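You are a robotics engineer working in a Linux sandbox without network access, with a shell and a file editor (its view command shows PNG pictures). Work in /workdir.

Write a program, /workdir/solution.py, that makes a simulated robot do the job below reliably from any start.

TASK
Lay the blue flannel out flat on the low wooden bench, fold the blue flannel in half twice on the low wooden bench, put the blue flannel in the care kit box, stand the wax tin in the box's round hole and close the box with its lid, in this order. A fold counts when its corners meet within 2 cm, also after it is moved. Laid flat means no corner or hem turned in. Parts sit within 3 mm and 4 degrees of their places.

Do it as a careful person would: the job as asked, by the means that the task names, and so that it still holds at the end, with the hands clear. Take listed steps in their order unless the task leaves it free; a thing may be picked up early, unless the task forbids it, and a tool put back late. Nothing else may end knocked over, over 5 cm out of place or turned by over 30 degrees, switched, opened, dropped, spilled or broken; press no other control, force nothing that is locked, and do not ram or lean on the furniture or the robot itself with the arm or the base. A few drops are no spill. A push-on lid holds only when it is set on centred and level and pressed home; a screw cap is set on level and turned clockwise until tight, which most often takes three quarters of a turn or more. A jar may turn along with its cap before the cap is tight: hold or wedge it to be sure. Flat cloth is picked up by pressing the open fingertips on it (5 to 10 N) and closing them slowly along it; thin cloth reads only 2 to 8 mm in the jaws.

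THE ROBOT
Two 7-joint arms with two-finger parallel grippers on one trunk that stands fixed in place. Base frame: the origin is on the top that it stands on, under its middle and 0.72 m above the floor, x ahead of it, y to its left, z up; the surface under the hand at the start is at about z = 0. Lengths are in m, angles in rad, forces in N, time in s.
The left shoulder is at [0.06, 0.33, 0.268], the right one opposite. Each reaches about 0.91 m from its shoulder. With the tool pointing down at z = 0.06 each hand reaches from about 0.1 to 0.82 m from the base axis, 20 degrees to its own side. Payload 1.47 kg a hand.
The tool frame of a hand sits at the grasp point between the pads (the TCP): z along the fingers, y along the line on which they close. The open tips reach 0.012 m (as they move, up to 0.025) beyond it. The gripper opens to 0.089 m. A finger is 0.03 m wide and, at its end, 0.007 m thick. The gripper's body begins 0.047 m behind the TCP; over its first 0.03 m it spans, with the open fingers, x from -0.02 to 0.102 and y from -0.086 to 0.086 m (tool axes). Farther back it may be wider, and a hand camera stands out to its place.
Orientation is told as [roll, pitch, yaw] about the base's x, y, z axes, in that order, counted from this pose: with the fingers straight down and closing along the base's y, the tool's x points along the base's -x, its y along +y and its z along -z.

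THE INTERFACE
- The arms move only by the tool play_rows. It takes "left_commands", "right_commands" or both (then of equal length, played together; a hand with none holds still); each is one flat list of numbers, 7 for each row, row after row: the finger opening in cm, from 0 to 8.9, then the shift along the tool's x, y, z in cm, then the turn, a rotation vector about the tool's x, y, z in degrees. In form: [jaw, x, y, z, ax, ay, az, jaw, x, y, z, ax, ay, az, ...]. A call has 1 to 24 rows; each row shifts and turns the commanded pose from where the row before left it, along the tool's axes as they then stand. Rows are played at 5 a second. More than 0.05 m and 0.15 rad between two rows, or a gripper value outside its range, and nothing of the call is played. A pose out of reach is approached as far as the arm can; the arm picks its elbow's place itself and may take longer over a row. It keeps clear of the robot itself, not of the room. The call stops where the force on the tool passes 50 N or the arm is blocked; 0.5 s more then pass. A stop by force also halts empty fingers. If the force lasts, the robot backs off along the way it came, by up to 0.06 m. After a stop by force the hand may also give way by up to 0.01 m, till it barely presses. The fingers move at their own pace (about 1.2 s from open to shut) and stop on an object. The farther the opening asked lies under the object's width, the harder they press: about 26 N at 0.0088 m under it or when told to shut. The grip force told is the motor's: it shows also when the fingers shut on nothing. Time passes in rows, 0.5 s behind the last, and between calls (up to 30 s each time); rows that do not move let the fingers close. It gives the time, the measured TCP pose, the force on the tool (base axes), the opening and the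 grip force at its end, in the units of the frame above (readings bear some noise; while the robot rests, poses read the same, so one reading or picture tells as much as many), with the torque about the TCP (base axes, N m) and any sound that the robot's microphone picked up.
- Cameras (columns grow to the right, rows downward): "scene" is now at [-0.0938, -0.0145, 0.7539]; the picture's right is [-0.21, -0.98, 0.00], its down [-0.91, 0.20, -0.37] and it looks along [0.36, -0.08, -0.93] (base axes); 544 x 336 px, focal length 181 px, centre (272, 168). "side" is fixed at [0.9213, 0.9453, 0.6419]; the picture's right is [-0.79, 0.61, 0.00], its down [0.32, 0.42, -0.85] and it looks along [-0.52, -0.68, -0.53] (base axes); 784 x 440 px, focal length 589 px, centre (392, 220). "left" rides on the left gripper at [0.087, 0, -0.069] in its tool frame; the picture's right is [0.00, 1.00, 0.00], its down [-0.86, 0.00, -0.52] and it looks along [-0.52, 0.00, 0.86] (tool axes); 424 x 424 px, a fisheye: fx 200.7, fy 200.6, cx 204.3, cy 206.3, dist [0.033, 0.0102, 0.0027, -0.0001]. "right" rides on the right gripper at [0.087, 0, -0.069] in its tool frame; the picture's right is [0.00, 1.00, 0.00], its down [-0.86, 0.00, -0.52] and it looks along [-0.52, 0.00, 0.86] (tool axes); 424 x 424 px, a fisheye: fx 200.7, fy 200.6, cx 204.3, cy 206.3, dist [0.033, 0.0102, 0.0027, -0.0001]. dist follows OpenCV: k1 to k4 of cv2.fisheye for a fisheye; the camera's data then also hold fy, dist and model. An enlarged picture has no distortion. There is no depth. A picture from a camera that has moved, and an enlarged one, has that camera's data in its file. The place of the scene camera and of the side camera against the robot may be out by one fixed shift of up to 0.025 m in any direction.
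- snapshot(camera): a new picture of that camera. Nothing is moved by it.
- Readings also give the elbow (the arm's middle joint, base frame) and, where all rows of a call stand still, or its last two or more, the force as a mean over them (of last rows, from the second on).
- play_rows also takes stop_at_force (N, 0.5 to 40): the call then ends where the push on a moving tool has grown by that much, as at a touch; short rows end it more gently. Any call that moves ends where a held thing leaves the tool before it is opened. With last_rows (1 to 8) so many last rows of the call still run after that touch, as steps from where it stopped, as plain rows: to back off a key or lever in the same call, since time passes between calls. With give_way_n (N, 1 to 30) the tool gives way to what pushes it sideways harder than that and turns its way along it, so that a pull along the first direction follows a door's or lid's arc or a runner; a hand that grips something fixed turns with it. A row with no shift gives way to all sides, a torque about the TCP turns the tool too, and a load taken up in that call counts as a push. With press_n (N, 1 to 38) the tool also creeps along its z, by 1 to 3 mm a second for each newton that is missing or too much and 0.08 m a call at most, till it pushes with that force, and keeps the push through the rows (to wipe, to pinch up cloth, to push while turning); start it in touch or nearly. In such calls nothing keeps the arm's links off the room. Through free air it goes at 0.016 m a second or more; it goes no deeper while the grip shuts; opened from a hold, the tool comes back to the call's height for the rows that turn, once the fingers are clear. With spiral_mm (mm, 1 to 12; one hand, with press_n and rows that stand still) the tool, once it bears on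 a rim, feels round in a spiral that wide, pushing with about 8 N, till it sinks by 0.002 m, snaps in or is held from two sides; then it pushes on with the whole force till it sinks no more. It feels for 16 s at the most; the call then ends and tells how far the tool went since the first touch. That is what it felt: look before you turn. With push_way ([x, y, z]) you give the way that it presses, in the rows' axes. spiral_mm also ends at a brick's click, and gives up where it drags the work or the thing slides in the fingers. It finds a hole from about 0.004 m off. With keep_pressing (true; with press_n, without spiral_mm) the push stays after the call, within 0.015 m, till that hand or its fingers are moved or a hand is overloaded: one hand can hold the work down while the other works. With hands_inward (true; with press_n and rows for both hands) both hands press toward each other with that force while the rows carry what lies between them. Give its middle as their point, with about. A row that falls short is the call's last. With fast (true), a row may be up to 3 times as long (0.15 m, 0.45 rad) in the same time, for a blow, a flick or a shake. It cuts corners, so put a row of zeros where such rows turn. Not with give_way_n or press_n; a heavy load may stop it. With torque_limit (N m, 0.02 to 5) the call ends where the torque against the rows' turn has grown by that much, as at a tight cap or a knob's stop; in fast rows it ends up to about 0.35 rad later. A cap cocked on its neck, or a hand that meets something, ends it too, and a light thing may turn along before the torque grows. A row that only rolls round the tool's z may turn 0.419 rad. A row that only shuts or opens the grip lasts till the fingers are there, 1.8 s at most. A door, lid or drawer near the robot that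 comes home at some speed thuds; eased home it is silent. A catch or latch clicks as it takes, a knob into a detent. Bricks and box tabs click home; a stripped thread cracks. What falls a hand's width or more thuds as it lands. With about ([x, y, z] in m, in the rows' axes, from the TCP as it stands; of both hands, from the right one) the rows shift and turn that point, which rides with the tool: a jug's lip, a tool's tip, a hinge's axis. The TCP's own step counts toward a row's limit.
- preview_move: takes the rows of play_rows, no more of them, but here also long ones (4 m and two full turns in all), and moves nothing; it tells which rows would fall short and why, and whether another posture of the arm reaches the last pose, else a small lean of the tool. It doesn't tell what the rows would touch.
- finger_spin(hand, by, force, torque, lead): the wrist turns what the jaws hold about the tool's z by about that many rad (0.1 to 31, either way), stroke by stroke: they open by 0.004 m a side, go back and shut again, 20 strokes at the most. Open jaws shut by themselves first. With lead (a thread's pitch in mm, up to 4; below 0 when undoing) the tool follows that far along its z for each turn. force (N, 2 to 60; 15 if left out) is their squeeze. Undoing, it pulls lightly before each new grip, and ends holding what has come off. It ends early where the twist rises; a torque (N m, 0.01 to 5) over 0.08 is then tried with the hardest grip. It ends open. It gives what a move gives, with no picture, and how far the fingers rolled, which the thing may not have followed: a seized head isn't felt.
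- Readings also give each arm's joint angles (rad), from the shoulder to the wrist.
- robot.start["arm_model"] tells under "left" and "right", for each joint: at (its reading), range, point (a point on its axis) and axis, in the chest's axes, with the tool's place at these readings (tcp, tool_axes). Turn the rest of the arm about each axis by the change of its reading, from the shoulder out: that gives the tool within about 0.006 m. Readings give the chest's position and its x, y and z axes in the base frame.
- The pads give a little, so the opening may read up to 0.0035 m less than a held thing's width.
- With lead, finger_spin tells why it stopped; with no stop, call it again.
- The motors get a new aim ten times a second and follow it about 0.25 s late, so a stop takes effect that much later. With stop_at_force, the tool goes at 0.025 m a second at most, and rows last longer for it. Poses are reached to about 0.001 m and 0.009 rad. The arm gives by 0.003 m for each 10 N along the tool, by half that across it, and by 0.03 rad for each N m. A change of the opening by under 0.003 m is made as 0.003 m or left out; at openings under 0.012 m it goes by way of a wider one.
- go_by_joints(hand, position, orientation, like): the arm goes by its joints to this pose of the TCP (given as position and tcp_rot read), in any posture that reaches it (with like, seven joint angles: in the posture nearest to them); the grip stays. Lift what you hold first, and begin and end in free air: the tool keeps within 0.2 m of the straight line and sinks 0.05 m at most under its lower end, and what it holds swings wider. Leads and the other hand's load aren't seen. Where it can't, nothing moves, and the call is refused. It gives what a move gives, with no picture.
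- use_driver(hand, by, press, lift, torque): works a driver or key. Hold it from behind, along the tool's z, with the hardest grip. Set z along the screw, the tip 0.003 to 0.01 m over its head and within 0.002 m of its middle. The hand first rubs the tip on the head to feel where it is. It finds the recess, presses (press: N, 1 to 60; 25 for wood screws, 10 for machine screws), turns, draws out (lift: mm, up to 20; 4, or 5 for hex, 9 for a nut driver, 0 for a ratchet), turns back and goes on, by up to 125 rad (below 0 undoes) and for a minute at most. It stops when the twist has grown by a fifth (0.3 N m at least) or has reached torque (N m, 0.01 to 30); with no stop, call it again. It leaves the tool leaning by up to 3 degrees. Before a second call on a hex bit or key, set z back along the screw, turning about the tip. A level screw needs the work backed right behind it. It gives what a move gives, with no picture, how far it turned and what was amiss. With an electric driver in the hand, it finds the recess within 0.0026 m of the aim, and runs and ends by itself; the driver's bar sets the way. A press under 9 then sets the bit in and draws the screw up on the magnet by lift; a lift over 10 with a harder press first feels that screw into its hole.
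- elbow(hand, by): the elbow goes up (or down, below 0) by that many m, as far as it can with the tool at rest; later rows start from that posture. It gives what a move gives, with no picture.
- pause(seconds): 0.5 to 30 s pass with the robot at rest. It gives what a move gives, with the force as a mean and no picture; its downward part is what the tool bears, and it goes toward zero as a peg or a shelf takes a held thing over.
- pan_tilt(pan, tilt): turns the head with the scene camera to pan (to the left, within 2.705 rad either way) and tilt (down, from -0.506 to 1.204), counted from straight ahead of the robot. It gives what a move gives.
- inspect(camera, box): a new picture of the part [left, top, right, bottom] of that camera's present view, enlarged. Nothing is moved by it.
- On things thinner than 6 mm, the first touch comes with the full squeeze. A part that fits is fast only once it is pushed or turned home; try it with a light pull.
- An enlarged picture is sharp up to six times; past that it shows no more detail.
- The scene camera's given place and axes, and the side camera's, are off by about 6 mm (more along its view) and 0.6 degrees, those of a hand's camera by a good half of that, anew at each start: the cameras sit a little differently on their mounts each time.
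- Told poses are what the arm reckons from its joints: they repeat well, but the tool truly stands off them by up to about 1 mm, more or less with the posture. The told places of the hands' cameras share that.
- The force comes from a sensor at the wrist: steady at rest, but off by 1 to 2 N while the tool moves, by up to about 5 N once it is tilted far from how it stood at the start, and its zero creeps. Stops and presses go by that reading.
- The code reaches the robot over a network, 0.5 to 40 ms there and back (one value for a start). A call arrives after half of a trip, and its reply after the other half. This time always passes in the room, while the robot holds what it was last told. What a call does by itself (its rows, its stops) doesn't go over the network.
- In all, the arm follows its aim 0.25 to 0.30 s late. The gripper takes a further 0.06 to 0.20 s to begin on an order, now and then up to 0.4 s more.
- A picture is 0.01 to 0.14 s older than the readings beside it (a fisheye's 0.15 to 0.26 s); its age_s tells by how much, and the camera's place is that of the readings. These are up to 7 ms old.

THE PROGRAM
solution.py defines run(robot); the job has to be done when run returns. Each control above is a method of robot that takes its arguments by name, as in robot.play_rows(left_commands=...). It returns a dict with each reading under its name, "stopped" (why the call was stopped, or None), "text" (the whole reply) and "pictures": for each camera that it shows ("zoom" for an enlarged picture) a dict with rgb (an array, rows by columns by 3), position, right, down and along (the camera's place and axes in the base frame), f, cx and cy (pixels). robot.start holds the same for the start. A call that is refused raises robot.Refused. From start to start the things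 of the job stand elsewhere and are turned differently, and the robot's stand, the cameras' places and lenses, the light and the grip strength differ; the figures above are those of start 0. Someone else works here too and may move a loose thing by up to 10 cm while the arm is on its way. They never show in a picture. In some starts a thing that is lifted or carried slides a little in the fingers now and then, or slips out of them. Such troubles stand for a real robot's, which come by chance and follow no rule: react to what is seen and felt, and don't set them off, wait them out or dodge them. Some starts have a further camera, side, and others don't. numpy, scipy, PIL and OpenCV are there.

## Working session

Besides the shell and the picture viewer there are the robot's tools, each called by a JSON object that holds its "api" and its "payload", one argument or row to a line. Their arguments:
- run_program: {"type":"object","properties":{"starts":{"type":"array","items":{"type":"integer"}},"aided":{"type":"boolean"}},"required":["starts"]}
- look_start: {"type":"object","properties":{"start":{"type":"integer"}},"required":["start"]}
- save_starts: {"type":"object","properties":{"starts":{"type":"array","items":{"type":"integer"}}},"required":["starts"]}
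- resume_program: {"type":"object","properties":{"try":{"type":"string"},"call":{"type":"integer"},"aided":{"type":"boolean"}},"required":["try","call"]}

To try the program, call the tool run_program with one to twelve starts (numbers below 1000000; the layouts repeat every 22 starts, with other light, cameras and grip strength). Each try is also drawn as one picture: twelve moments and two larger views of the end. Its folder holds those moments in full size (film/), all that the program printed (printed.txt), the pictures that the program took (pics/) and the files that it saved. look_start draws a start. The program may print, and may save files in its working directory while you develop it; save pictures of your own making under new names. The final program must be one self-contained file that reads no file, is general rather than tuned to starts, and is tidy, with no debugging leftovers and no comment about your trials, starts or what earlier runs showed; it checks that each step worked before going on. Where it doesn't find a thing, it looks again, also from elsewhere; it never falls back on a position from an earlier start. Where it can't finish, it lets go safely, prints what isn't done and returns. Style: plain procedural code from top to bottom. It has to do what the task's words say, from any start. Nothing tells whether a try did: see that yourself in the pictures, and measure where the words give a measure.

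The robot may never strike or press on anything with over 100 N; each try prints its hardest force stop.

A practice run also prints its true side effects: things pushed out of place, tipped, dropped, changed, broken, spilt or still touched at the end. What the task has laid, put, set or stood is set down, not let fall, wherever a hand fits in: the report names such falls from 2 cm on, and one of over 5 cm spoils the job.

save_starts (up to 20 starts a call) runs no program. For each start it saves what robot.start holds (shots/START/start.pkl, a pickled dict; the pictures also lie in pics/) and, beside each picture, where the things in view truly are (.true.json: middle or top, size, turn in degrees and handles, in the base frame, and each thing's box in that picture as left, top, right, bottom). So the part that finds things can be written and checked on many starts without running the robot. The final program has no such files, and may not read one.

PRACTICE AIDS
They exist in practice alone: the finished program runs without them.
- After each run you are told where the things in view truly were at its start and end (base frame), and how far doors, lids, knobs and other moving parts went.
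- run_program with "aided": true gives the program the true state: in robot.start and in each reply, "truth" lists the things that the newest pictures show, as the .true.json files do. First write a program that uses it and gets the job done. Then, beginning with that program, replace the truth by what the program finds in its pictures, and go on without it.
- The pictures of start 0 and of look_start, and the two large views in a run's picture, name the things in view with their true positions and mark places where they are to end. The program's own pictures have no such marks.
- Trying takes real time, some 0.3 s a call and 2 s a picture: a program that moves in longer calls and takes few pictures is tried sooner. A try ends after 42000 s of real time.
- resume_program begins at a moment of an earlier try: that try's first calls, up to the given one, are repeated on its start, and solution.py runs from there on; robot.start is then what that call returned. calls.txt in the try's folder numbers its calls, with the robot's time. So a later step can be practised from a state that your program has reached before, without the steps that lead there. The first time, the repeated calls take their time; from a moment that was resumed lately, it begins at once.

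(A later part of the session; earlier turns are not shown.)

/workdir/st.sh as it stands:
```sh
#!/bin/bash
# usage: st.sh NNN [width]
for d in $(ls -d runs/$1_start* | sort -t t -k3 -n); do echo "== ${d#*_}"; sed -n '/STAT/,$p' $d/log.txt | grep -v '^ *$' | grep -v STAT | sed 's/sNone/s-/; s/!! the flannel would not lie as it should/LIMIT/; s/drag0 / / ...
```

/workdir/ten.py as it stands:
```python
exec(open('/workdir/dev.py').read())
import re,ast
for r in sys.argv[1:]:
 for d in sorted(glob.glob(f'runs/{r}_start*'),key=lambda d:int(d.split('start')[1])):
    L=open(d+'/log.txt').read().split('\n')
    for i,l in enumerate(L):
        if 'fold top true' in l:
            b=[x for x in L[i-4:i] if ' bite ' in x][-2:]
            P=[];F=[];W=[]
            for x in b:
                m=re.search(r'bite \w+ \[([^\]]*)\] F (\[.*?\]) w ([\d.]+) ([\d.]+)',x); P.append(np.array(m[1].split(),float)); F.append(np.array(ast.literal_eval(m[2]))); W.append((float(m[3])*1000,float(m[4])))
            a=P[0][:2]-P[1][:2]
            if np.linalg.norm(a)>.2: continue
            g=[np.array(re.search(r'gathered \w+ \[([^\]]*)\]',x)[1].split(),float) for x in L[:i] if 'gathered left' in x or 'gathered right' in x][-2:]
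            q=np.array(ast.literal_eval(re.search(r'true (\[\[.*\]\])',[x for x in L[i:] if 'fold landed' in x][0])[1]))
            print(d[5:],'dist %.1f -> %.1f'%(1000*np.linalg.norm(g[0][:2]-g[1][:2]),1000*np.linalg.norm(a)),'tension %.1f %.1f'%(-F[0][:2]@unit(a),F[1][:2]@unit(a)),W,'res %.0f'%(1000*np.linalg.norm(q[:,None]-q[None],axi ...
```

{"api": "run_program", "payload": {
  "starts": [16,19,3,20,15,21,10,13,9,17,2,18],
  "aided": true
}}

```text
start 16: the program ran to its end; ended at 607 s after 381 calls; force stops 0; side effects: none; picture: runs/044_start16/film.png
truly, at the start (base frame, m): blue flannel middle [0.466, 0.123, 0.018], its own corners [[0.442, 0.03, 0.017], [0.528, 0.11, 0.002], [0.445, 0.237, 0.001], [0.373, 0.084, 0.002]], 25% lying open; low wooden bench top [0.297, 0.17, 0.0], turned 45.0 degrees; care kit box inside top [0.711, 0.23, 0.005], turned 45.0 degrees; red wax tin middle [0.122, -0.017, 0.016], turned 72.0 degrees; maple box lid middle [0.218, -0.18, 0.018], turned 143.0 degrees
truly, at the end (base frame, m): blue flannel middle [0.312, 0.199, 0.006], its own corners [[0.335, 0.285, 0.001], [0.163, 0.116, 0.001], [0.393, 0.058, 0.002], [0.418, 0.327, 0.001]], 65% lying open; low wooden bench top [0.297, 0.17, 0.0], turned 45.0 degrees; care kit box inside top [0.711, 0.23, 0.005], turned 45.0 degrees; red wax tin middle [0.122, -0.017, 0.016], turned 72.0 degrees; maple box lid middle [0.218, -0.18, 0.018], turned 143.0 degrees; care kit box middle [0.686, 0.254, 0.022], turned 45.0 degrees; red tape gun middle [-0.231, 0.095, 0.029], turned 45.0 degrees; neck parts board middle [0.364, 0.187, -0.247], turned 45.0 degrees; maple neck middle [0.516, 0.192, -0.222], turned 45.0 degrees; tuner nut middle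 [0.237, -0.117, -0.247], turned 45.0 degrees
k 0
real 4654

start 19: the program ran to its end; ended at 578 s after 367 calls; force stops 0; side effects: none; picture: runs/044_start19/film.png
truly, at the start (base frame, m): blue flannel middle [0.397, 0.089, 0.02], its own corners [[0.34, 0.014, 0.004], [0.447, 0.05, 0.002], [0.472, 0.181, 0.001], [0.303, 0.084, 0.003]], 30% lying open; low wooden bench top [0.297, 0.17, 0.0], turned 45.0 degrees; care kit box inside top [0.711, 0.23, 0.005], turned 45.0 degrees; red wax tin middle [0.146, -0.015, 0.016], turned 47.0 degrees; maple box lid middle [0.211, -0.225, 0.018], turned 46.0 degrees
truly, at the end (base frame, m): blue flannel middle [0.284, 0.035, 0.005], its own corners [[0.181, 0.06, 0.002], [0.185, 0.057, 0.001], [0.212, 0.095, 0.001], [0.208, 0.102, 0.004]], 29% lying open; low wooden bench top [0.297, 0.17, 0.0], turned 45.0 degrees; care kit box inside top [0.711, 0.23, 0.005], turned 45.0 degrees; red wax tin middle [0.146, -0.015, 0.016], turned 47.0 degrees; maple box lid middle [0.211, -0.225, 0.018], turned 46.0 degrees; red tape gun middle [-0.231, 0.095, 0.029], turned 45.0 degrees
k 1
real 3893

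start 3: the program ran to its end; ended at 576 s after 387 calls; force stops 0; side effects: none; picture: runs/044_start3/film.png
truly, at the start (base frame, m): blue flannel middle [0.4, 0.069, 0.018], its own corners [[0.364, 0.0, 0.001], [0.463, 0.044, 0.002], [0.459, 0.157, 0.008], [0.289, 0.061, 0.003]], 29% lying open; low wooden bench top [0.297, 0.17, 0.0], turned 45.0 degrees; care kit box inside top [0.711, 0.23, 0.005], turned 45.0 degrees; red wax tin middle [0.145, -0.007, 0.016], turned 48.0 degrees; maple box lid middle [0.27, -0.169, 0.018], turned 124.0 degrees
truly, at the end (base frame, m): blue flannel middle [0.367, 0.259, 0.009], its own corners [[0.312, 0.345, 0.002], [0.389, 0.149, 0.006], [0.438, 0.195, 0.001], [0.249, 0.195, 0.005]], 42% lying open; low wooden bench top [0.297, 0.17, 0.0], turned 45.0 degrees; care kit box inside top [0.711, 0.23, 0.005], turned 45.0 degrees; red wax tin middle [0.145, -0.007, 0.016], turned 48.0 degrees; maple box lid middle [0.27, -0.169, 0.018], turned 124.0 degrees; order board middle [0.325, 0.141, -0.14], turned 45.0 degrees; tuner jig middle [0.407, 0.293, -0.222], turned 45.0 degrees; care kit box middle [0.686, 0.254, 0.022], turned 45.0 degrees; neck parts board middle [0.364, 0.187, -0.247], turned 45.0 degrees
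k 2
real 4218

start 20: the program ran to its end; ended at 571 s after 406 calls; force stops 0; side effects: none; picture: runs/044_start20/film.png
truly, at the start (base frame, m): blue flannel middle [0.401, -0.029, 0.021], its own corners [[0.386, -0.108, 0.004], [0.452, -0.028, 0.002], [0.402, 0.101, 0.001], [0.32, -0.087, 0.003]], 32% lying open; low wooden bench top [0.297, 0.099, 0.0], turned 45.0 degrees; care kit box inside top [0.711, 0.159, 0.005], turned 45.0 degrees; red wax tin middle [0.13, -0.08, 0.016], turned 69.0 degrees; maple box lid middle [0.244, -0.212, 0.018], turned -50.0 degrees; care kit box middle [0.686, 0.184, 0.022], turned 45.0 degrees
truly, at the end (base frame, m): blue flannel middle [0.228, 0.036, 0.004], its own corners [[0.13, 0.056, 0.001], [0.134, 0.05, 0.001], [0.138, 0.06, 0.001], [0.132, 0.077, 0.001]], 28% lying open; low wooden bench top [0.297, 0.099, 0.0], turned 45.0 degrees; care kit box inside top [0.711, 0.159, 0.005], turned 45.0 degrees; red wax tin middle [0.13, -0.08, 0.016], turned 69.0 degrees; maple box lid middle [0.244, -0.212, 0.018], turned -50.0 degrees; red tape gun middle [-0.231, 0.024, 0.029], turned 45.0 degrees
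k 3
real 3403

start 15: the program ran to its end; ended at 420 s after 291 calls; force stops 0; side effects: none; picture: runs/044_start15/film.png
truly, at the start (base frame, m): blue flannel middle [0.386, 0.048, 0.017], its own corners [[0.338, -0.012, 0.004], [0.444, 0.015, 0.002], [0.451, 0.122, 0.014], [0.267, 0.028, 0.005]], 29% lying open; low wooden bench top [0.297, 0.17, 0.0], turned 45.0 degrees; care kit box inside top [0.711, 0.23, 0.005], turned 45.0 degrees; red wax tin middle [0.126, -0.04, 0.016], turned 70.0 degrees; maple box lid middle [0.284, -0.179, 0.018], turned 112.0 degrees
truly, at the end (base frame, m): blue flannel middle [0.516, 0.066, 0.002], its own corners [[0.502, -0.142, 0.008], [0.721, 0.056, 0.001], [0.518, 0.272, 0.001], [0.316, 0.079, 0.001]], 98% lying open; low wooden bench top [0.297, 0.17, 0.0], turned 45.0 degrees; care kit box inside top [0.711, 0.23, 0.005], turned 45.0 degrees; red wax tin middle [0.126, -0.04, 0.016], turned 70.0 degrees; maple box lid middle [0.284, -0.179, 0.018], turned 112.0 degrees; care kit box middle [0.686, 0.255, 0.022], turned 45.0 degrees
k 4
real 2561

start 21: the program ran to its end; ended at 569 s after 412 calls; force stops 0; side effects: none; picture: runs/044_start21/film.png
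truly, at the start (base frame, m): blue flannel middle [0.394, 0.021, 0.018], its own corners [[0.355, -0.051, 0.008], [0.46, -0.01, 0.002], [0.412, 0.144, 0.001], [0.301, -0.01, 0.003]], 28% lying open; low wooden bench top [0.297, 0.17, 0.0], turned 45.0 degrees; care kit box inside top [0.711, 0.23, 0.005], turned 45.0 degrees; red wax tin middle [0.124, -0.025, 0.016], turned 36.0 degrees; maple box lid middle [0.22, -0.213, 0.018], turned -141.0 degrees
truly, at the end (base frame, m): blue flannel middle [0.337, 0.174, 0.01], its own corners [[0.276, 0.239, 0.003], [0.296, 0.031, 0.006], [0.275, 0.037, 0.001], [0.286, 0.272, 0.001]], 28% lying open; low wooden bench top [0.297, 0.17, 0.0], turned 45.0 degrees; care kit box inside top [0.711, 0.23, 0.005], turned 45.0 degrees; red wax tin middle [0.124, -0.025, 0.016], turned 36.0 degrees; maple box lid middle [0.22, -0.213, 0.018], turned -141.0 degrees; care kit box middle [0.686, 0.254, 0.022], turned 45.0 degrees; neck parts board middle [0.364, 0.187, -0.247], turned 45.0 degrees; maple neck middle [0.516, 0.192, -0.222], turned 45.0 degrees
k 5
real 3916

start 10: the program ran to its end; ended at 607 s after 415 calls; force stops 0; side effects: none; picture: runs/044_start10/film.png
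truly, at the start (base frame, m): blue flannel middle [0.425, 0.058, 0.017], its own corners [[0.41, -0.025, 0.001], [0.492, 0.045, 0.002], [0.458, 0.158, 0.017], [0.316, -0.005, 0.004]], 32% lying open; low wooden bench top [0.297, 0.099, 0.0], turned 45.0 degrees; care kit box inside top [0.711, 0.159, 0.005], turned 45.0 degrees; red wax tin middle [0.132, -0.084, 0.016], turned 35.0 degrees; maple box lid middle [0.3, -0.265, 0.018], turned 140.0 degrees; care kit box middle [0.686, 0.184, 0.022], turned 45.0 degrees
truly, at the end (base frame, m): blue flannel middle [0.312, 0.174, 0.007], its own corners [[0.129, 0.151, 0.001], [0.358, -0.016, 0.002], [0.451, 0.165, 0.002], [0.307, 0.335, 0.001]], 67% lying open; low wooden bench top [0.297, 0.099, 0.0], turned 45.0 degrees; care kit box inside top [0.711, 0.159, 0.005], turned 45.0 degrees; red wax tin middle [0.132, -0.084, 0.016], turned 35.0 degrees; maple box lid middle [0.301, -0.27, 0.018], turned 139.0 degrees; care kit box middle [0.686, 0.184, 0.022], turned 45.0 degrees; red tape gun middle [-0.231, 0.024, 0.029], turned 45.0 degrees; neck parts board middle [0.364, 0.117, -0.247], turned 45.0 degrees; maple neck middle [0.516, 0.121, -0.222], turned 45.0 degrees
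k 6
real 4067

start 13: the program ran to its end; ended at 601 s after 417 calls; force stops 0; side effects: none; picture: runs/044_start13/film.png
truly, at the start (base frame, m): blue flannel middle [0.359, 0.099, 0.017], its own corners [[0.329, 0.005, 0.008], [0.42, 0.082, 0.002], [0.388, 0.195, 0.003], [0.251, 0.062, 0.002]], 28% lying open; low wooden bench top [0.297, 0.17, 0.0], turned 45.0 degrees; care kit box inside top [0.711, 0.23, 0.005], turned 45.0 degrees; red wax tin middle [0.126, -0.011, 0.016], turned 74.0 degrees; maple box lid middle [0.22, -0.223, 0.018], turned 43.0 degrees
truly, at the end (base frame, m): blue flannel middle [0.252, 0.125, 0.007], its own corners [[0.079, 0.133, 0.002], [0.29, -0.045, 0.011], [0.331, 0.11, 0.001], [0.214, 0.303, 0.002]], 74% lying open; low wooden bench top [0.297, 0.17, 0.0], turned 45.0 degrees; care kit box inside top [0.711, 0.23, 0.005], turned 45.0 degrees; red wax tin middle [0.126, -0.011, 0.016], turned 74.0 degrees; maple box lid middle [0.22, -0.223, 0.018], turned 43.0 degrees; red tape gun middle [-0.231, 0.095, 0.029], turned 45.0 degrees; care kit box middle [0.686, 0.254, 0.022], turned 45.0 degrees
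k 7
real 4108

start 9: the program ran to its end; ended at 608 s after 429 calls; force stops 0; side effects: none; picture: runs/044_start9/film.png
truly, at the start (base frame, m): blue flannel middle [0.452, 0.018, 0.017], its own corners [[0.446, -0.073, 0.01], [0.518, 0.008, 0.001], [0.46, 0.121, 0.001], [0.353, -0.056, 0.002]], 30% lying open; low wooden bench top [0.297, 0.17, 0.0], turned 45.0 degrees; care kit box inside top [0.711, 0.23, 0.005], turned 45.0 degrees; red wax tin middle [0.13, -0.007, 0.016], turned 59.0 degrees; maple box lid middle [0.264, -0.189, 0.018], turned -18.0 degrees; care kit box middle [0.686, 0.254, 0.022], turned 45.0 degrees
truly, at the end (base frame, m): blue flannel middle [0.411, 0.227, 0.006], its own corners [[0.397, 0.18, 0.001], [0.396, 0.056, 0.015], [0.453, 0.148, 0.001], [0.352, 0.373, 0.002]], 57% lying open; low wooden bench top [0.297, 0.17, 0.0], turned 45.0 degrees; care kit box inside top [0.711, 0.23, 0.005], turned 45.0 degrees; red wax tin middle [0.13, -0.007, 0.016], turned 59.0 degrees; maple box lid middle [0.264, -0.189, 0.018], turned -18.0 degrees; care kit box middle [0.687, 0.255, 0.022], turned 45.0 degrees; neck parts board middle [0.364, 0.187, -0.247], turned 45.0 degrees
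k 8
real 3335

start 17: the program ran to its end; ended at 567 s after 377 calls; force stops 0; side effects: none; picture: runs/044_start17/film.png
truly, at the start (base frame, m): blue flannel middle [0.455, 0.062, 0.017], its own corners [[0.452, -0.009, 0.001], [0.529, 0.059, 0.002], [0.454, 0.166, 0.004], [0.364, 0.005, 0.003]], 30% lying open; low wooden bench top [0.297, 0.17, 0.0], turned 45.0 degrees; care kit box inside top [0.711, 0.23, 0.005], turned 45.0 degrees; red wax tin middle [0.112, -0.021, 0.016], turned 51.0 degrees; maple box lid middle [0.25, -0.18, 0.018], turned 116.0 degrees
truly, at the end (base frame, m): blue flannel middle [0.529, 0.024, 0.009], its own corners [[0.5, -0.09, 0.001], [0.59, 0.126, 0.003], [0.602, 0.168, 0.001], [0.435, -0.029, 0.016]], 38% lying open; low wooden bench top [0.297, 0.17, 0.0], turned 45.0 degrees; care kit box inside top [0.711, 0.23, 0.005], turned 45.0 degrees; red wax tin middle [0.112, -0.021, 0.016], turned 51.0 degrees; maple box lid middle [0.25, -0.181, 0.018], turned 116.0 degrees; care kit box middle [0.686, 0.254, 0.022], turned 45.0 degrees
k 9
real 3264

start 2: the program ran to its end; ended at 581 s after 400 calls; force stops 0; side effects: none; picture: runs/044_start2/film.png
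truly, at the start (base frame, m): blue flannel middle [0.432, 0.044, 0.019], its own corners [[0.438, -0.043, 0.002], [0.503, 0.033, 0.002], [0.438, 0.136, 0.011], [0.352, -0.022, 0.003]], 28% lying open; low wooden bench top [0.297, 0.17, 0.0], turned 45.0 degrees; care kit box inside top [0.711, 0.23, 0.005], turned 45.0 degrees; red wax tin middle [0.129, -0.005, 0.016], turned 31.0 degrees; maple box lid middle [0.242, -0.192, 0.018], turned -38.0 degrees; care kit box middle [0.686, 0.254, 0.022], turned 45.0 degrees
truly, at the end (base frame, m): blue flannel middle [0.389, 0.253, 0.008], its own corners [[0.428, 0.332, 0.009], [0.429, 0.184, 0.02], [0.386, 0.197, 0.001], [0.266, 0.175, 0.001]], 43% lying open; low wooden bench top [0.297, 0.17, 0.0], turned 45.0 degrees; care kit box inside top [0.711, 0.23, 0.005], turned 45.0 degrees; red wax tin middle [0.129, -0.005, 0.016], turned 31.0 degrees; maple box lid middle [0.242, -0.192, 0.018], turned -38.0 degrees; care kit box middle [0.686, 0.254, 0.022], turned 45.0 degrees
k 10
real 3399

start 18: the program ran to its end; ended at 607 s after 434 calls; force stops 0; side effects: none; picture: runs/044_start18/film.png
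truly, at the start (base frame, m): blue flannel middle [0.408, 0.036, 0.02], its own corners [[0.391, -0.051, 0.009], [0.468, 0.023, 0.003], [0.429, 0.147, 0.001], [0.32, -0.008, 0.003]], 30% lying open; low wooden bench top [0.297, 0.17, 0.0], turned 45.0 degrees; care kit box inside top [0.711, 0.23, 0.005], turned 45.0 degrees; red wax tin middle [0.12, -0.018, 0.016], turned 53.0 degrees; maple box lid middle [0.208, -0.213, 0.018], turned -135.0 degrees
truly, at the end (base frame, m): blue flannel middle [0.466, 0.011, 0.005], its own corners [[0.293, -0.101, 0.001], [0.447, -0.039, 0.001], [0.645, 0.093, 0.001], [0.39, 0.17, 0.003]], 71% lying open; low wooden bench top [0.297, 0.17, 0.0], turned 45.0 degrees; care kit box inside top [0.711, 0.23, 0.005], turned 45.0 degrees; red wax tin middle [0.12, -0.018, 0.016], turned 53.0 degrees; maple box lid middle [0.208, -0.213, 0.018], turned -135.0 degrees; care kit box middle [0.686, 0.254, 0.022], turned 45.0 degrees
k 11
real 4022
```

```bash
cd /workdir && cp -r src src_044 && ./st.sh 044 190 | sed -n '1,/== start16/p'
```

```text
== start2
 32s s- a0.28 [ 89 100] o0.28 z64: (l2* r3)drag12 tease l2(24,24):70 tease r3(60,44):59 share0.85 
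 70s s- a0.31 [ 88 102] o0.32 z52: (l2* r3) tease l2(28,16):70 
 96s s- a0.39 [103 134 186 228] o0.39 z48: (l2* r3) (26,60)z-0.1 l5.3 (36,48)z-0.2 r2.1 span4 
 157s s- a0.85 [219 283 286 292] o0.83 z25: (l1* r0) (60,60)z0.5 l2.8 (60,60)z0.2 r2.8 span-8 
 231s s- a0.98 D14/4 [284 286 289 293] o0.96 z13: hem0 291 lx:38/rx:38 
 250s s0 a1.01 D9/2 [291 294 295 296] o0.98 z12: diag 13 in45 pull5.2 
 269s s0 a1.02 D3/-4 [293 295 295 296] o0.99 z11: way128 turn-7 tip0.35 l3.2/r2.8 sym-132,-130,131,129 l2.8/r2.8 
 311s s1 a0.52 [2 3] o0.51 z11: 
  g03 skim p1.0 g45 z16.0 l0.0 gathered(0 0) z14.5 lifted(0 0) w0.0 after(0 0) 
  g12 skim p3.5 g30 z10.9 l0.0 gathered(1 0) z2.1 lifted(1 0) w0.0 after(1 0) 
  g03 skim p2.0 g45 z13.6 l0.0 gathered(3 0) z2.3 lifted(1 0) w0.0 after(1 1) 
  g12 skim p1.0 g30 z15.7 l0.0 gathered(0 0) z15.2 lifted(0 0) w0.0 after(0 0) 
  g03 skim p3.5 g45 z10.0 l0.0 gathered(7 4) z2.4 lifted(1 1) w0.0 after(4 4) 
  g12 skim p2.0 g30 z14.0 l0.0 gathered(0 0) z11.9 lifted(0 0) w0.0 after(0 0) 
  s03 slide p1.0 z16.1 z14.7 slid(0 0) 
  s12 slide p2.5 z13.2 z6.4 slid(0 0) 
 447s s- a0.52 [2 4] o0.51 z13: skim p2.0 g40 z12.9 l0.0 skim p3.0 g40 z11.4 l0.0 skim p4.0 g40 z9.4 l0.0 skim p5.0 g40 z8.6 l2.4 l2.4 
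 514s s- a0.31 [57 71] o0.32 z37: 
 518s s- a0.32 [57 71] o0.32 z37: (lx* r3) tease r3(42,60):70 
 549s s- a0.45 [ 57 119] o0.43 z36: (lx* r3) (60,60)z2.6 tease lx(60,60):70 LIMIT
== start3
 32s s- a0.30 [ 97 108] o0.29 z58: (l2* r3)drag35 tease l2(60,30):70 tease r3(60,18):70 share0.62 
 65s s- a0.35 [117 119] o0.33 z57: (l1* rx)drag326 tease l1(22,20):70 
 93s s- a0.41 [122 163 163 217] o0.40 z57: (l1* rx)drag355 (60,60)z0.5 l2.4 (lx* r0) (60,44)z0.0 r2.9 span-8 
 176s s0 a1.00 D-6/-2 [280 284 285 294] o0.96 z16: hem0 287 lx:32/rx:32 
 196s s0 a1.02 D3/-1 [291 291 293 295] o1.00 z8: diag 20 in45 pull4.9 
 216s s0 a1.03 D9/3 [293 295 295 296] o1.00 z7: way134 turn-0 tip0.35 l2.9/r2.4 sym-132,-131,130,130 l2.9/r2.4 
 254s s1 a0.53 [4 7] o0.52 z10: hem r way-9 turn-53 tip0.55 
   in10 p11 l4.0/r2.9 sym128,-124,-131,128 
   in10 p14 l3.2/r4.0 sym125,-130,-137,125 l3.2/r3.6 
 315s s- a0.28 [23] o0.27 z23: 
  g0123 skim p3.5 g45 z8.8 l4.3 gathered(22 5 8 21) z5.0 lifted(39 1 1 36) w4.3 after(17 3 3 23) 
  g2013 skim p2.0 g30 z13.6 l3.2 gathered(9 4 8 14) z10.7 lifted(9 19 9 9) w3.2 after(10 12 9 13) 
  g0213 skim p1.0 g45 z14.6 l2.9 gathered(18 9 7 9) z9.2 lifted(36 10 8 23) w2.9 after(16 9 8 7) 
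  g0123 skim p3.5 g30 z8.7 l3.6 gathered(10 1 3 9) z6.7 lifted(17 2 1 20) w3.6 after(4 1 1 4) 
  g0123 skim p2.0 g45 z12.5 l10.8 gathered(17 5 6 12) z5.7 lifted(30 2 4 31) w10.3 after(4 4 4 20) 
  g0231 skim p1.0 g30 z13.6 l5.6 gathered(14 2 2 3) z11.2 lifted(23 2 24 1) w5.6 after(3 1 5 0) 
  s3210 slide p1.0 z14.5 z10.4 slid(4 1 0 7) 
  s3210 slide p2.5 z11.6 z4.1 slid(13 11 11 14) 
 455s s- a0.27 [52] o0.27 z27: skim p2.0 g40 z11.5 l9.2 skim p1.4 g40 z13.5 l2.9 l2.9 
 511s s- a0.37 [61 94] o0.36 z31: 
 513s s- a0.37 [61 94] o0.36 z31: (lx* r3) tease lx(60,28):70 tease r3(28,18):70 share0.68 
 551s s- a0.39 [ 71 126 162 163] o0.39 z31: (lx* r3)drag23 tease lx(60,30):64 LIMIT
== start9
 28s s- a0.30 [ 95 109] o0.30 z62: (l2* r3)drag24 tease l2(38,32):70 
 56s s- a0.35 [106 108] o0.36 z47: (l2* r3) (60,56)z0.7 l2.9 (60,60)z-0.1 r2.9 span4 
 128s s- a0.97 D22/17 [274 285 287 293] o0.97 z15: hem0 302 lx:33/rx:24 
 148s s- a0.99 D17/16 [285 286 292 294] o0.98 z7: hem1 287 lx:29/rx:33 
 169s s0 a1.00 D7/7 [291 292 292 294] o1.00 z7: diag 13 in45 pull6.7 
 189s s0 a1.00 D-5/-7 [289 290 294 295] o0.99 z8: way-49 turn-15 tip0.35 l2.9/r2.9 sym-129,-132,126,131 l2.9/r2.9 
 227s s1 a0.52 [ 2 18] o0.52 z10: 
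  g12 skim p3.5 g45 z9.8 l0.9 gathered(4 26) z2.4 lifted(3 33) w0.9 after(6 17) 
  g30 skim p2.0 g30 z11.7 l0.0 gathered(1 1) z2.5 lifted(1 0) w0.0 after(2 1) 
  g21 skim p1.0 g45 z13.9 l0.0 gathered(0 0) z7.9 lifted(0 0) w0.0 after(11 11) 
  g30 skim p3.5 g30 z8.8 l0.9 gathered(2 3) z2.4 lifted(1 1) w0.3 after(1 2) 
  g03 skim p2.0 g45 z12.7 l0.0 gathered(1 1) z2.3 lifted(1 0) w0.0 after(14 14) 
  g21 skim p1.0 g30 z14.8 l0.0 gathered(0 0) z11.5 lifted(0 0) w0.0 after(0 0) 
  s03 slide p1.0 z14.9 z12.1 slid(0 0) 
  s21 slide p2.5 z10.7 z4.1 slid(11 14) 
 373s s- a0.51 [ 7 15] o0.50 z16: skim p2.0 g40 z11.5 l0.0 skim p3.0 g40 z11.1 l2.0 l2.0 
 422s s- a0.40 [ 64 170 191 197] o0.41 z39: 
 424s s- a0.41 [ 64 170 191 197] o0.41 z39: (lx* r2) tease lx(22,60):70 
 451s s- a0.41 [ 56 167 198 200] o0.41 z39: (lx* r2) tease lx(28,24):70 
 478s s- a0.41 [ 55 167 198 202] o0.42 z39: (lx* r2) (28,24)z2.4 tease lx(28,24):70 
 513s s- a0.42 [ 55 167 198 207] o0.42 z39: (lx r2*)drag252 !! the hands would meet 
 547s s- a0.42 [ 55 167 198 207] o0.42 z39: !! no corner can be taken 
 582s s- a0.42 [ 55 167 198 207] o0.42 z39: shake skim p2.0 g40 z13.0 l2.0 l2.0 LIMIT
== start10
 28s s- a0.33 [ 96 108] o0.32 z53: (lx r0*)drag29 tease lx(28,28):70 tease r0(42,16):70 share1.00 refused 
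 68s s- a0.42 [150 171 188 205] o0.42 z44: (l2* r3)drag46 (58,60)z-0.4 l2.7 (lx* r3) (60,60)z0.0 r2.4 span4 
 154s s- a0.95 D20/15 [276 281 284 293] o0.93 z16: hem0 307 lx:22/rx:25 
 174s s- a1.00 D18/19 [284 291 295 298] o0.99 z10: hem1 284 lx:26/rx:34 
 195s s0 a1.01 D9/7 [291 294 295 296] o1.00 z7: diag 13 in45 pull6.7 
 214s s0 a1.00 D-3/-4 [291 292 294 296] o0.99 z7: way-63 turn-22 tip0.35 l2.7/r2.7 sym-131,-134,126,129 l2.7/r2.7 
 257s s1 a0.52 [2 4] o0.51 z12: hem l way5 turn-22 tip0.55 
   in10 p11 l4.8/r3.2 sym131,-132,-134,131 l4.8/r3.2 
 297s s- a0.27 [18] o0.26 z26: 
  g3012 skim p2.0 g45 z12.4 l2.0 gathered(10 8 8 7) z8.3 lifted(16 9 10 12) w2.0 after(13 11 10 12) 
  g3021 skim p1.0 g30 z14.3 l0.8 gathered(2 4 3 1) z12.3 lifted(22 3 2 1) w0.8 after(15 3 2 1) 
  g3021 skim p3.5 g45 z9.7 l2.4 gathered(30 6 8 9) z6.4 lifted(43 8 8 10) w2.4 after(18 8 8 8) 
  g3021 skim p2.0 g30 z13.1 l0.0 gathered(10 1 1 1) z8.4 lifted(10 1 1 1) w0.0 after(21 1 1 1) 
  g0231 skim p1.0 g45 z14.7 l2.0 gathered(2 2 8 2) z9.8 lifted(0 1 23 0) w2.0 after(0 1 4 0) 
  g0213 skim p3.5 g30 z9.5 l2.4 gathered(8 7 7 13) z3.9 lifted(6 6 6 37) w2.4 after(12 12 11 11) 
  s0123 slide p1.0 z14.0 z11.1 slid(0 0 0 0) 
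  s0123 slide p2.5 z10.9 z3.4 slid(0 0 0 1) 
 416s s- a0.28 [30] o0.29 z23: skim p2.0 g40 z12.0 l1.2 skim p1.4 g40 z13.6 l0.8 skim p2.4 g40 z11.8 l2.7 l2.7 
 476s s- a0.31 [48 69] o0.31 z43: 
 479s s- a0.31 [48 69] o0.31 z43: (l3* r0) tease l3(40,34):62 tease r0(28,60):70 share0.96 
 514s s- a0.30 [73 89] o0.31 z36: (l3* r0) tease l3(34,16):70 
 546s s- a0.31 [75 88] o0.31 z38: (l3* r0) (16,16)z-1.0 l8.4 (42,60)z-0.2 r2.7 span-8 LIMIT
== start13
 29s s- a0.29 [ 97 117] o0.28 z55: (l2* r3)drag55 tease l2(60,24):70 tease r3(60,50):70 share0.64 
 63s s- a0.37 [111 124 141 206] o0.37 z55: (l2* r3) (44,48)z-0.2 l2.9 (60,60)z-0.3 r2.9 span9 
 135s s- a0.96 D18/14 [279 286 288 293] o0.94 z15: hem0 305 lx:39/rx:39 
 156s s0 a1.00 D17/16 [289 289 296 296] o1.00 z7: diag 13 in45 pull9.8 
 175s s0 a1.01 D-3/-4 [291 294 295 295] o1.00 z6: way-53 turn-7 tip0.35 l2.9/r2.9 sym-131,-132,127,131 l2.9/r2.9 
 214s s1 a0.52 [2 5] o0.51 z11: hem l way15 turn-22 tip0.55 
   in10 p11 l5.2/r3.6 sym133,-132,-132,132 l4.8/r3.6 
 255s s2 a0.27 [13] o0.26 z21: 
  g3012 skim p1.0 g30 z14.0 l0.0 gathered(0 0 0 0) z12.8 lifted(0 0 0 0) w0.0 after(1 1 0 0) 
  g3012 skim p3.5 g45 z8.5 l6.4 gathered(18 22 18 6) z5.4 lifted(26 31 31 6) w6.4 after(10 16 15 4) 
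  g3012 skim p2.0 g30 z16.6 l2.0 gathered(12 11 6 3) z14.1 lifted(13 10 6 1) w2.0 after(12 16 9 1) 
  g3102 skim p1.0 g45 z15.2 l3.2 gathered(20 6 22 2) z9.5 lifted(27 13 29 2) w3.2 after(11 19 22 2) 
  g3012 skim p3.5 g30 z14.9 l2.0 gathered(20 25 1 1) z5.7 lifted(16 4 2 2) w2.0 after(9 7 4 3) 
  g0312 skim p2.0 g45 z12.1 l2.0 gathered(16 6 6 5) z5.9 lifted(5 15 6 6) w2.0 after(12 14 11 11) 
  s3210 slide p2.5 z9.4 z5.1 slid(23 16 17 17) 
  s3012 slide p1.0 z13.5 z8.3 slid(2 0 0 1) 
 394s s- a0.26 [18] o0.26 z29: skim p2.0 g40 z11.0 l2.9 l2.3 
 423s s- a0.50 [ 71 175 187 236] o0.49 z32: 
 425s s- a0.50 [ 71 175 187 236] o0.49 z32: (l3* rx) tease l3(32,18):70 tease rx(18,60):70 share1.00 
 461s s- a0.62 [ 77 185 217 259] o0.60 z30: (l3* rx) tease rx(18,60):70 
 495s s- a0.71 [117 164 219 231] o0.69 z33: (lx rx*)drag112 (20,60)z1.3 r3.2 !! no second corner can be taken 
 574s s- a0.75 [161 212 226 246] o0.74 z37: (lx r0*)drag71 (60,20)z1.5 tease r0(60,20):-1 LIMIT
== start15
 31s s- a0.29 [ 81 108] o0.29 z58: (l2* rx)drag220 tease l2(60,20):70 
 58s s- a0.35 [ 96 107] o0.35 z45: (l2* rx)drag207 tease l2(60,16):70 
 86s s- a0.39 [111 123 179 203] o0.40 z38: (l2* rx)drag227 (60,56)z0.2 l2.8 (lx* r0) (60,22)z4.3 tease r0(60,22):70 (lx* r3) (60,60)z0.3 r2.3 span-16 
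 207s s- a0.95 D33/28 [268 272 282 293] o0.93 z17: hem0 272 lx:45/rx:14 
 229s s- a0.99 D21/18 [288 291 291 292] o0.98 z9: hem1 290 l1:0/r0:23 
 249s s- a0.99 D23/21 [286 289 293 295] o0.98 z9: hem2 289 l2:32/r3:0 
 272s s- a0.98 D23/20 [287 291 291 293] o0.98 z9: hem0 294 lx:30/r1:4 
 292s s- a0.97 D25/22 [284 287 292 294] o0.97 z11: hem1 282 l1:0/rx:36 
 312s s- a0.98 D23/20 [284 290 293 293] o0.97 z9: hem2 291 lx:31/r1:0 
 334s s- a0.97 D23/21 [287 289 290 291] o0.97 z9: (l1* r0) (60,60)z0.5 l2.8 (60,60)z0.3 r2.8 span-8 
 405s s- a0.98 D8/15 [279 287 287 290] o0.97 z15: hem0 295 lx:35/rx:35 LIMIT
== start16
```

```bash
cd /workdir && ./st.sh 044 170 | sed -n '/== start16/,$p' | grep -v "l0.0 gathered" | sed 's/gathered//; s/lifted//; s/after//; s/skim //'; python3 ten.py 044
```

```text
== start16
 31s s- a0.25 [ 89 118] o0.25 z54: (l2* r3)drag62 tease l2(24,58):70 tease r3(60,50):70 share0.84 refused 
 66s s- a0.41 [107 127 200 203] o0.41 z43: (l2* r3) (60,60)z0.1 l2.4 (60,60)z-0.3 r2.7 span4 
 132s s- a0.97 D15/19 [277 287 287 293] o0.96 z15: hem0 292 lx:34/rx:42 
 153s s- a0.99 D11/13 [286 288 294 295] o0.98 z9: hem1 286 l2:0/rx:34 
 175s s0 a1.00 D-3/-1 [294 294 295 296] o0.99 z7: way-54 turn-15 tip0.35 l2.7/r2.7 sym-133,-132,127,129 l2.7/r2.7 
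 214s s1 a0.51 [2 2] o0.51 z8: hem l way13 turn-22 tip0.55 
   in10 p11 l4.8/r4.5 sym132,-133,-132,130 l4.5/r3.6 
 251s s2 a0.27 [18] o0.27 z16: 
  g3012 p2.0 g45 z11.8 l3.9 (11 12 3 1) z6.9 (24 30 2 3) w3.9 (10 12 3 4) 
  g0312 p1.0 g30 z13.4 l4.5 (9 18 3 2) z10.2 (23 29 2 2) w4.5 (8 10 2 1) 
  g3012 p3.5 g45 z9.8 l4.5 (20 16 5 9) z6.0 (32 23 2 2) w3.9 (9 18 1 1) 
  g0132 p2.0 g30 z11.4 l5.1 (8 4 17 5) z5.5 (23 6 21 5) w5.1 (18 7 8 6) 
  g3012 p1.0 g45 z14.5 l11.7 (23 19 5 4) z7.2 (38 33 3 3) w10.8 (35 18 3 4) 
  g0123 p3.5 g30 z8.6 l2.1 (5 3 3 17) z4.6 (5 1 1 19) w2.1 (9 2 2 25) 
  s0132 slide p1.0 z15.2 z13.5 slid(17 8 27 7) 
  s0123 slide p2.5 z10.6 z4.5 slid(30 20 21 23) 
 396s s- a0.29 [36] o0.30 z21: p2.0 g40 z12.0 l4.8 skim p1.4 g40 z13.9 l3.9 skim p1.0 g40 z14.0 l3.3 skim p1.0 g40 z14.3 l3.9 skim p5.0 g40 z6.7 l5.7 l5.1 
 506s s- a0.37 [16 23] o0.37 z34: 
 510s s- a0.36 [16 23] o0.37 z34: (lx* r1)drag65 (60,60)z1.8 tease lx(60,60):55 
 546s s- a0.36 [14 22] o0.36 z34: (lx* r1) (60,60)z0.1 l3.3 (60,60)z0.6 r2.7 span4 LIMIT
== start17
 32s s- a0.31 [ 89 103] o0.30 z50: (l2* r3)drag63 tease l2(60,22):70 tease r3(60,16):62 share0.81 
 66s s- a0.38 [132 133 170 225] o0.38 z57: (l2* rx)drag179 tease l2(60,20):70 
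 92s s- a0.48 [123 155 220 236] o0.48 z55: (l2* r3) (60,60)z0.0 l2.6 (60,40)z0.4 r2.3 span-8 
 157s s- a0.86 [202 268 277 280] o0.84 z33: hem0 280 lx:93/rx:31 
 178s s- a0.97 D48/36 [263 274 280 292] o0.95 z14: hem1 278 lx:0/rx:38 
 198s s- a0.99 D39/26 [275 279 285 287] o0.97 z10: hem2 292 lx:30/r3:11 
 221s s0 a0.99 D32/21 [284 285 287 293] o0.98 z15: diag 13 in45 pull11.3 
 242s s0 a1.01 D25/15 [286 289 289 293] o0.99 z16: diag 13 in45 pull9.4 
 262s s0 a1.00 D13/3 [287 287 287 290] o0.98 z16: diag 13 in45 pull5.6 
 282s s0 a1.00 D14/4 [287 288 289 289] o0.98 z16: way-50 turn-15 tip0.35 l2.6/r2.6 sym-131,-141,118,122 l2.6/r2.6 
 319s s- a0.53 [28 30] o0.53 z18: 
  g30 p3.5 g45 z9.5 l3.3 (12 8) z2.5 (26 2) w1.7 (17 3) 
  s21 slide p2.5 z12.2 z6.2 slid(0 1) 
  s30 slide p1.0 z15.0 z14.2 slid(0 0) 
 454s s- a0.51 [13 34] o0.50 z20: p2.0 g40 z12.8 l0.0 skim p3.0 g40 z11.3 l0.0 skim p4.0 g40 z9.2 l2.3 l2.3 
 513s s- a0.31 [14 28] o0.31 z31: 
 515s s- a0.31 [14 28] o0.31 z31: (lx* rx) (60,60)z1.1 l9.2 (54,60)z0.2 r10.6 span-16 LIMIT
== start18
 31s s- a0.30 [ 83 107] o0.30 z64: (l2* r3)drag12 tease l2(60,30):70 tease r3(60,40):70 share0.66 refused 
 66s s- a0.37 [ 97 111] o0.37 z54: (l2* r3) (60,48)z-0.2 l2.5 (60,60)z0.2 r2.5 span4 
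 125s s0 a0.98 D18/21 [285 286 288 293] o0.96 z11: hem0 300 lx:32/rx:32 
 145s s0 a1.00 D14/17 [284 290 296 296] o0.99 z9: diag 13 in45 pull10.0 
 164s s0 a1.01 D-3/-0 [291 293 296 296] o0.99 z8: way-59 turn-15 tip0.35 l2.8/r2.8 sym-130,-130,127,133 l2.8/r2.8 
 203s s1 a0.52 [2 5] o0.51 z10: 
  g21 p3.5 g30 z6.9 l1.9 (22 3) z2.2 (43 2) w1.9 (9 6) 
  g21 p2.0 g45 z9.9 l2.8 (16 5) z2.3 (33 1) w2.8 (15 17) 
  g21 p3.5 g45 z7.8 l3.1 (8 5) z2.1 (33 5) w2.8 (17 10) 
  s03 slide p2.5 z8.7 z1.8 slid(16 15) 
  s21 slide p1.0 z12.5 z5.9 slid(10 0) 
 343s s- a0.51 [13 21] o0.51 z17: p2.0 g40 z10.1 l1.9 l1.9 
 375s s- a0.53 [ 41 131 172 200] o0.54 z24: 
 377s s- a0.54 [ 41 131 172 200] o0.54 z24: (l2* rx)drag25 tease l2(20,48):70 
 405s s- a0.55 [ 41 146 187 205] o0.55 z22: (l2* rx)drag13 tease l2(20,60):70 
 432s s- a0.55 [ 40 146 186 208] o0.55 z22: (l2* rx)drag131 (20,60)z-0.4 l3.1 (l2* rx) (44,60)z2.5 tease rx(44,60):70 (l2* rx) (60,60)z1.0 r2.8 span-16 
 552s s- a0.70 [134 215 218 280] o0.69 z25: (l2* rx)drag44 (60,52)z0.0 l8.1 !! no second corner can be taken LIMIT
== start19
 29s s- a0.29 [ 79 113] o0.30 z62: (l2* r3)drag45 (60,60)z0.1 l2.7 (l2* r3) (60,60)z0.4 r3.6 span-8 
 112s s- a0.94 D46/40 [264 275 278 289] o0.93 z17: hem0 290 lx:54/rx:53 
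 133s s0 a1.00 D23/21 [287 288 291 291] o0.97 z7: diag 13 in45 pull11.2 
 153s s0 a1.02 D3/1 [289 294 295 296] o1.00 z7: diag 13 in45 pull4.9 
 172s s0 a1.01 D-1/-3 [289 293 294 295] o0.99 z7: way-57 turn-15 tip0.35 l2.7/r2.7 sym-131,-130,126,131 l2.7/r2.7 
 213s s1 a0.52 [4 4] o0.51 z11: hem l way10 turn-22 tip0.55 
   in10 p11 l2.7/r4.0 sym132,-131,-132,126 
   in10 p14 l3.2/r4.8 sym131,-132,-133,125 l2.7/r4.0 
 274s s- a0.30 [54] o0.29 z28: 
  g3012 p3.5 g45 z9.7 l2.3 (10 7 4 3) z4.6 (27 1 1 5) w2.3 (9 2 4 5) 
  g3012 p2.0 g45 z13.6 l0.8 (2 1 0 1) z4.7 (1 0 0 0) w0.8 (0 0 0 0) 
  s3012 slide p2.5 z11.7 z5.6 slid(0 0 0 0) 
  s3012 slide p1.0 z14.8 z13.1 slid(0 0 0 0) 
 424s s- a0.29 [49] o0.29 z27: p2.0 g40 z12.9 l0.0 skim p3.0 g40 z11.3 l0.0 skim p4.0 g40 z8.6 l0.0 skim p5.0 g40 z7.1 l0.0 skim p5.0 g40 z6.3 l1.3 l0.8 
 508s s- a0.29 [51] o0.29 z26: 
 510s s- a0.29 [51] o0.29 z26: (l0* rx)drag265 tease l0(60,30):70 
 541s s- a0.29 [51] o0.29 z26: (l0* rx)drag291 (60,32)z2.2 tease l0(60,32):70 LIMIT
== start20
 30s s- a0.32 [ 69 104] o0.32 z66: (l2* rx)drag234 tease l2(60,28):70 
 58s s- a0.42 [ 91 104] o0.43 z66: (l2* rx)drag154 (60,60)z-0.2 l2.5 (l2* r3) (60,60)z-0.2 r2.5 span-2 
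 131s s- a0.98 D18/13 [281 289 289 290] o0.97 z10: hem0 296 lx:39/rx:39 
 152s s0 a1.00 D14/12 [289 289 295 295] o0.99 z6: diag 13 in45 pull8.4 
 171s s0 a1.01 D1/-0 [291 294 294 296] o0.98 z7: way-53 turn-7 tip0.35 l2.8/r2.8 sym-132,-130,126,130 l2.8/r2.8 
 212s s1 a0.52 [3 5] o0.51 z9: hem l way7 turn-30 tip0.55 
   in10 p11 l5.6/r3.6 sym133,-131,-133,131 l5.3/r3.1 
 253s s2 a0.26 [12] o0.26 z21: 
  g3012 p2.0 g45 z12.5 l2.0 (14 11 11 11) z4.9 (11 11 11 10) w0.0 (12 12 11 12) 
  g0312 p3.5 g45 z8.0 l2.8 (3 8 2 2) z4.6 (4 23 2 2) w2.8 (12 9 11 11) 
  s3012 slide p2.5 z11.0 z4.1 slid(19 12 13 13) 
  s0123 slide p1.0 z14.0 z9.6 slid(0 0 0 0) 
 389s s- a0.28 [24] o0.28 z23: p2.0 g40 z12.0 l1.7 l0.0 
 430s s- a0.27 [22] o0.28 z23: 
 433s s- a0.28 [22] o0.28 z23: (lx* rx) tease rx(60,16):62 
 470s s- a0.28 [25] o0.28 z23: (l3* rx)drag279 tease l3(16,50):54 
 498s s- a0.28 [25] o0.28 z23: (l3* rx)drag325 (16,38)z2.1 tease l3(16,38):31 
 538s s- a0.28 [26] o0.28 z23: (l3* rx)drag355 (16,44)z2.0 tease l3(16,44):0 LIMIT
== start21
 30s s- a0.28 [ 68 113] o0.28 z51: (l2* r3)drag57 (56,54)z0.3 l8.9 (lx* r3) (60,60)z-0.9 r3.2 span-58 
 107s s- a0.92 [238 286 291 294] o0.91 z19: hem0 246 lx:35/rx:18 
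 127s s- a0.96 D18/14 [260 291 293 293] o0.94 z16: (l1* r0) (60,60)z0.3 l2.9 (60,60)z-0.6 r2.4 span4 
 191s s- a0.99 D4/1 [283 289 289 294] o0.98 z11: hem0 301 lx:36/rx:36 
 210s s0 a1.00 D3/-0 [288 293 294 295] o0.99 z7: way119 turn-15 tip0.35 l2.9/r2.9 sym-131,-129,127,130 l2.9/r2.9 
 252s s1 a0.52 [6 7] o0.51 z10: hem r way-1 turn-30 tip0.55 
   in10 p11 l3.2/r6.5 sym130,-133,-133,129 l2.9/r6.5 
 293s s2 a0.27 [20] o0.26 z21: 
  g0312 p2.0 g45 z11.5 l0.4 (2 2 1 1) z4.1 (1 0 0 1) w0.0 (5 4 4 4) 
  g0312 p3.5 g45 z9.1 l4.3 (24 10 5 5) z4.7 (30 28 2 2) w4.3 (13 16 7 8) 
  s0213 slide p2.5 z11.3 z5.0 slid(2 1 0 1) 
  s0123 slide p1.0 z14.9 z12.1 slid(0 0 0 0) 
 418s s- a0.27 [23] o0.28 z24: p2.0 g40 z13.2 l2.9 l2.9 
 453s s- a0.28 [23 30] o0.28 z32: 
 455s s- a0.28 [23 30] o0.28 z32: (l0* rx) tease l0(22,50):62 tease rx(16,32):70 share1.00 
 488s s- a0.28 [22 33] o0.28 z34: (l0* rx) tease l0(30,28):54 tease rx(16,36):70 share1.00 
 522s s- a0.27 [22 35] o0.28 z43: (l0* rx) (32,28)z2.2 tease l0(32,28):-1 
 548s s- a0.28 [23 34] o0.28 z39: (l0* rx)drag52 (32,36)z2.4 tease l0(32,36):-1 LIMIT
044_start3 dist 119.0 -> 119.9 tension -0.2 -0.1 [(3.2, 27.7), (3.6, 6.1)] res 22
044_start10 dist 116.8 -> 117.5 tension 0.4 0.1 [(4.8, 28.2), (3.2, 11.3)] res 17
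044_start13 dist 117.6 -> 118.9 tension 0.8 1.1 [(4.8, 28.7), (3.6, 9.3)] res 13
044_start16 dist 115.5 -> 115.9 tension 0.0 -0.0 [(4.5, 24.0), (3.6, 23.5)] res 18
044_start19 dist 116.9 -> 118.5 tension -0.4 0.3 [(2.7, 5.4), (4.0, 5.7)] res 54
044_start20 dist 115.6 -> 117.3 tension 0.4 -0.3 [(5.3, 18.7), (3.1, 8.6)] res 11
044_start21 dist 117.0 -> 115.7 tension 0.4 -0.1 [(2.9, 13.1), (6.5, 6.0)] res 20
```

```bash
cd /workdir && cat seq.py; python3 seq.py "hang" 4 260 044_2:0:999 044_3:0:999 044_9:0:500 044_10:0:999 044_13:0:999 044_17:0:999 044_18:0:999 044_21:0:999; grep -h "hang true" runs/044_start{2,3,9,10,13,17,18,21}/log.txt | cut -c1-160
```

```text
"""seq.py rundir t0 t1 tagregex cols height : montage of pictures in a time window"""
exec(open('/workdir/dev.py').read())
import re
ims=[]
for spec in sys.argv[4:]:
    d,t0,t1=spec.split(':'); d='runs/'+d.replace('_','_start')
    for e in events(d):
        if float(t0)<=e['clock']<=float(t1) and re.fullmatch(sys.argv[1],e['tag']):
            im=cv2.imread(e['file']); im=(255*(im/255.)**0.55).astype(np.uint8) if e['tag']=='gathered' else im; H=int(sys.argv[3])
            if e['camera']=='side' and im.shape[1]>im.shape[0]*1.4: c=(im.shape[1]-int(im.shape[0]*1.4))//2; im=im[:,c:im.shape[1]-c]
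            im=cv2.resize(im,(int(im.shape[1]*H/im.shape[0]),H),interpolation=cv2.INTER_AREA); ims.append(label(im,'%s %.0f %s'%(d[14:],e['clock'],e['tag'])))
n=int(sys.argv[2]); rows=[np.hstack(ims[k:k+n]) for k in range(0,len(ims),n)]; W=max(r.shape[1] for r in rows)
cv2.imwrite('/tmp/a.png',np.vstack([np.pad(r,((0,0),(0,W-r.shape[1]),(0,0))) for r in rows])); print(len(ims))
8
[ 499.8  2923] hang true [[0.426, 0.138, 0.38], [0.431, 0.138, 0.174], [0.413, 0.238, 0.069], [0.37, 0.212, 0.183]] 0.423 0.11
[ 497.6  3948] hang true [[0.4, 0.137, 0.409], [0.418, 0.129, 0.143], [0.428, 0.209, 0.046], [0.394, 0.125, 0.182]] 0.42 0.12
[ 407.6  2298] hang true [[0.408, 0.148, 0.146], [0.427, 0.25, 0.049], [0.362, 0.171, 0.171], [0.361, 0.195, 0.4]] 0.424 0.16
[ 598.6  3228] hang true [[0.399, 0.163, 0.198], [0.438, 0.096, 0.123], [0.409, 0.165, 0.181], [0.376, 0.214, 0.375]] 0.421 0.17
[ 462.4  3152] hang true [[0.361, 0.16, 0.239], [0.429, 0.112, 0.076], [0.35, 0.162, 0.139], [0.358, 0.18, 0.402]] 0.423 0.14
[ 410.4  3027] hang true [[0.411, 0.191, 0.218], [0.402, 0.052, 0.076], [0.375, 0.147, 0.156], [0.381, 0.151, 0.397]] 0.422 0.15
[ 500.6  2646] hang true [[0.36, 0.269, 0.151], [0.398, 0.192, 0.407], [0.403, 0.187, 0.407], [0.341, 0.237, 0.174]] 0.419 0.13
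[ 362.8  2045] hang true [[0.375, 0.073, 0.052], [0.399, 0.149, 0.177], [0.39, 0.152, 0.409], [0.425, 0.133, 0.154]] 0.419 0.12
[ 438.8  3232] hang true [[0.39, 0.102, 0.4], [0.41, 0.108, 0.158], [0.386, 0.121, 0.155], [0.384, 0.124, 0.376]] 0.425 0.11
```

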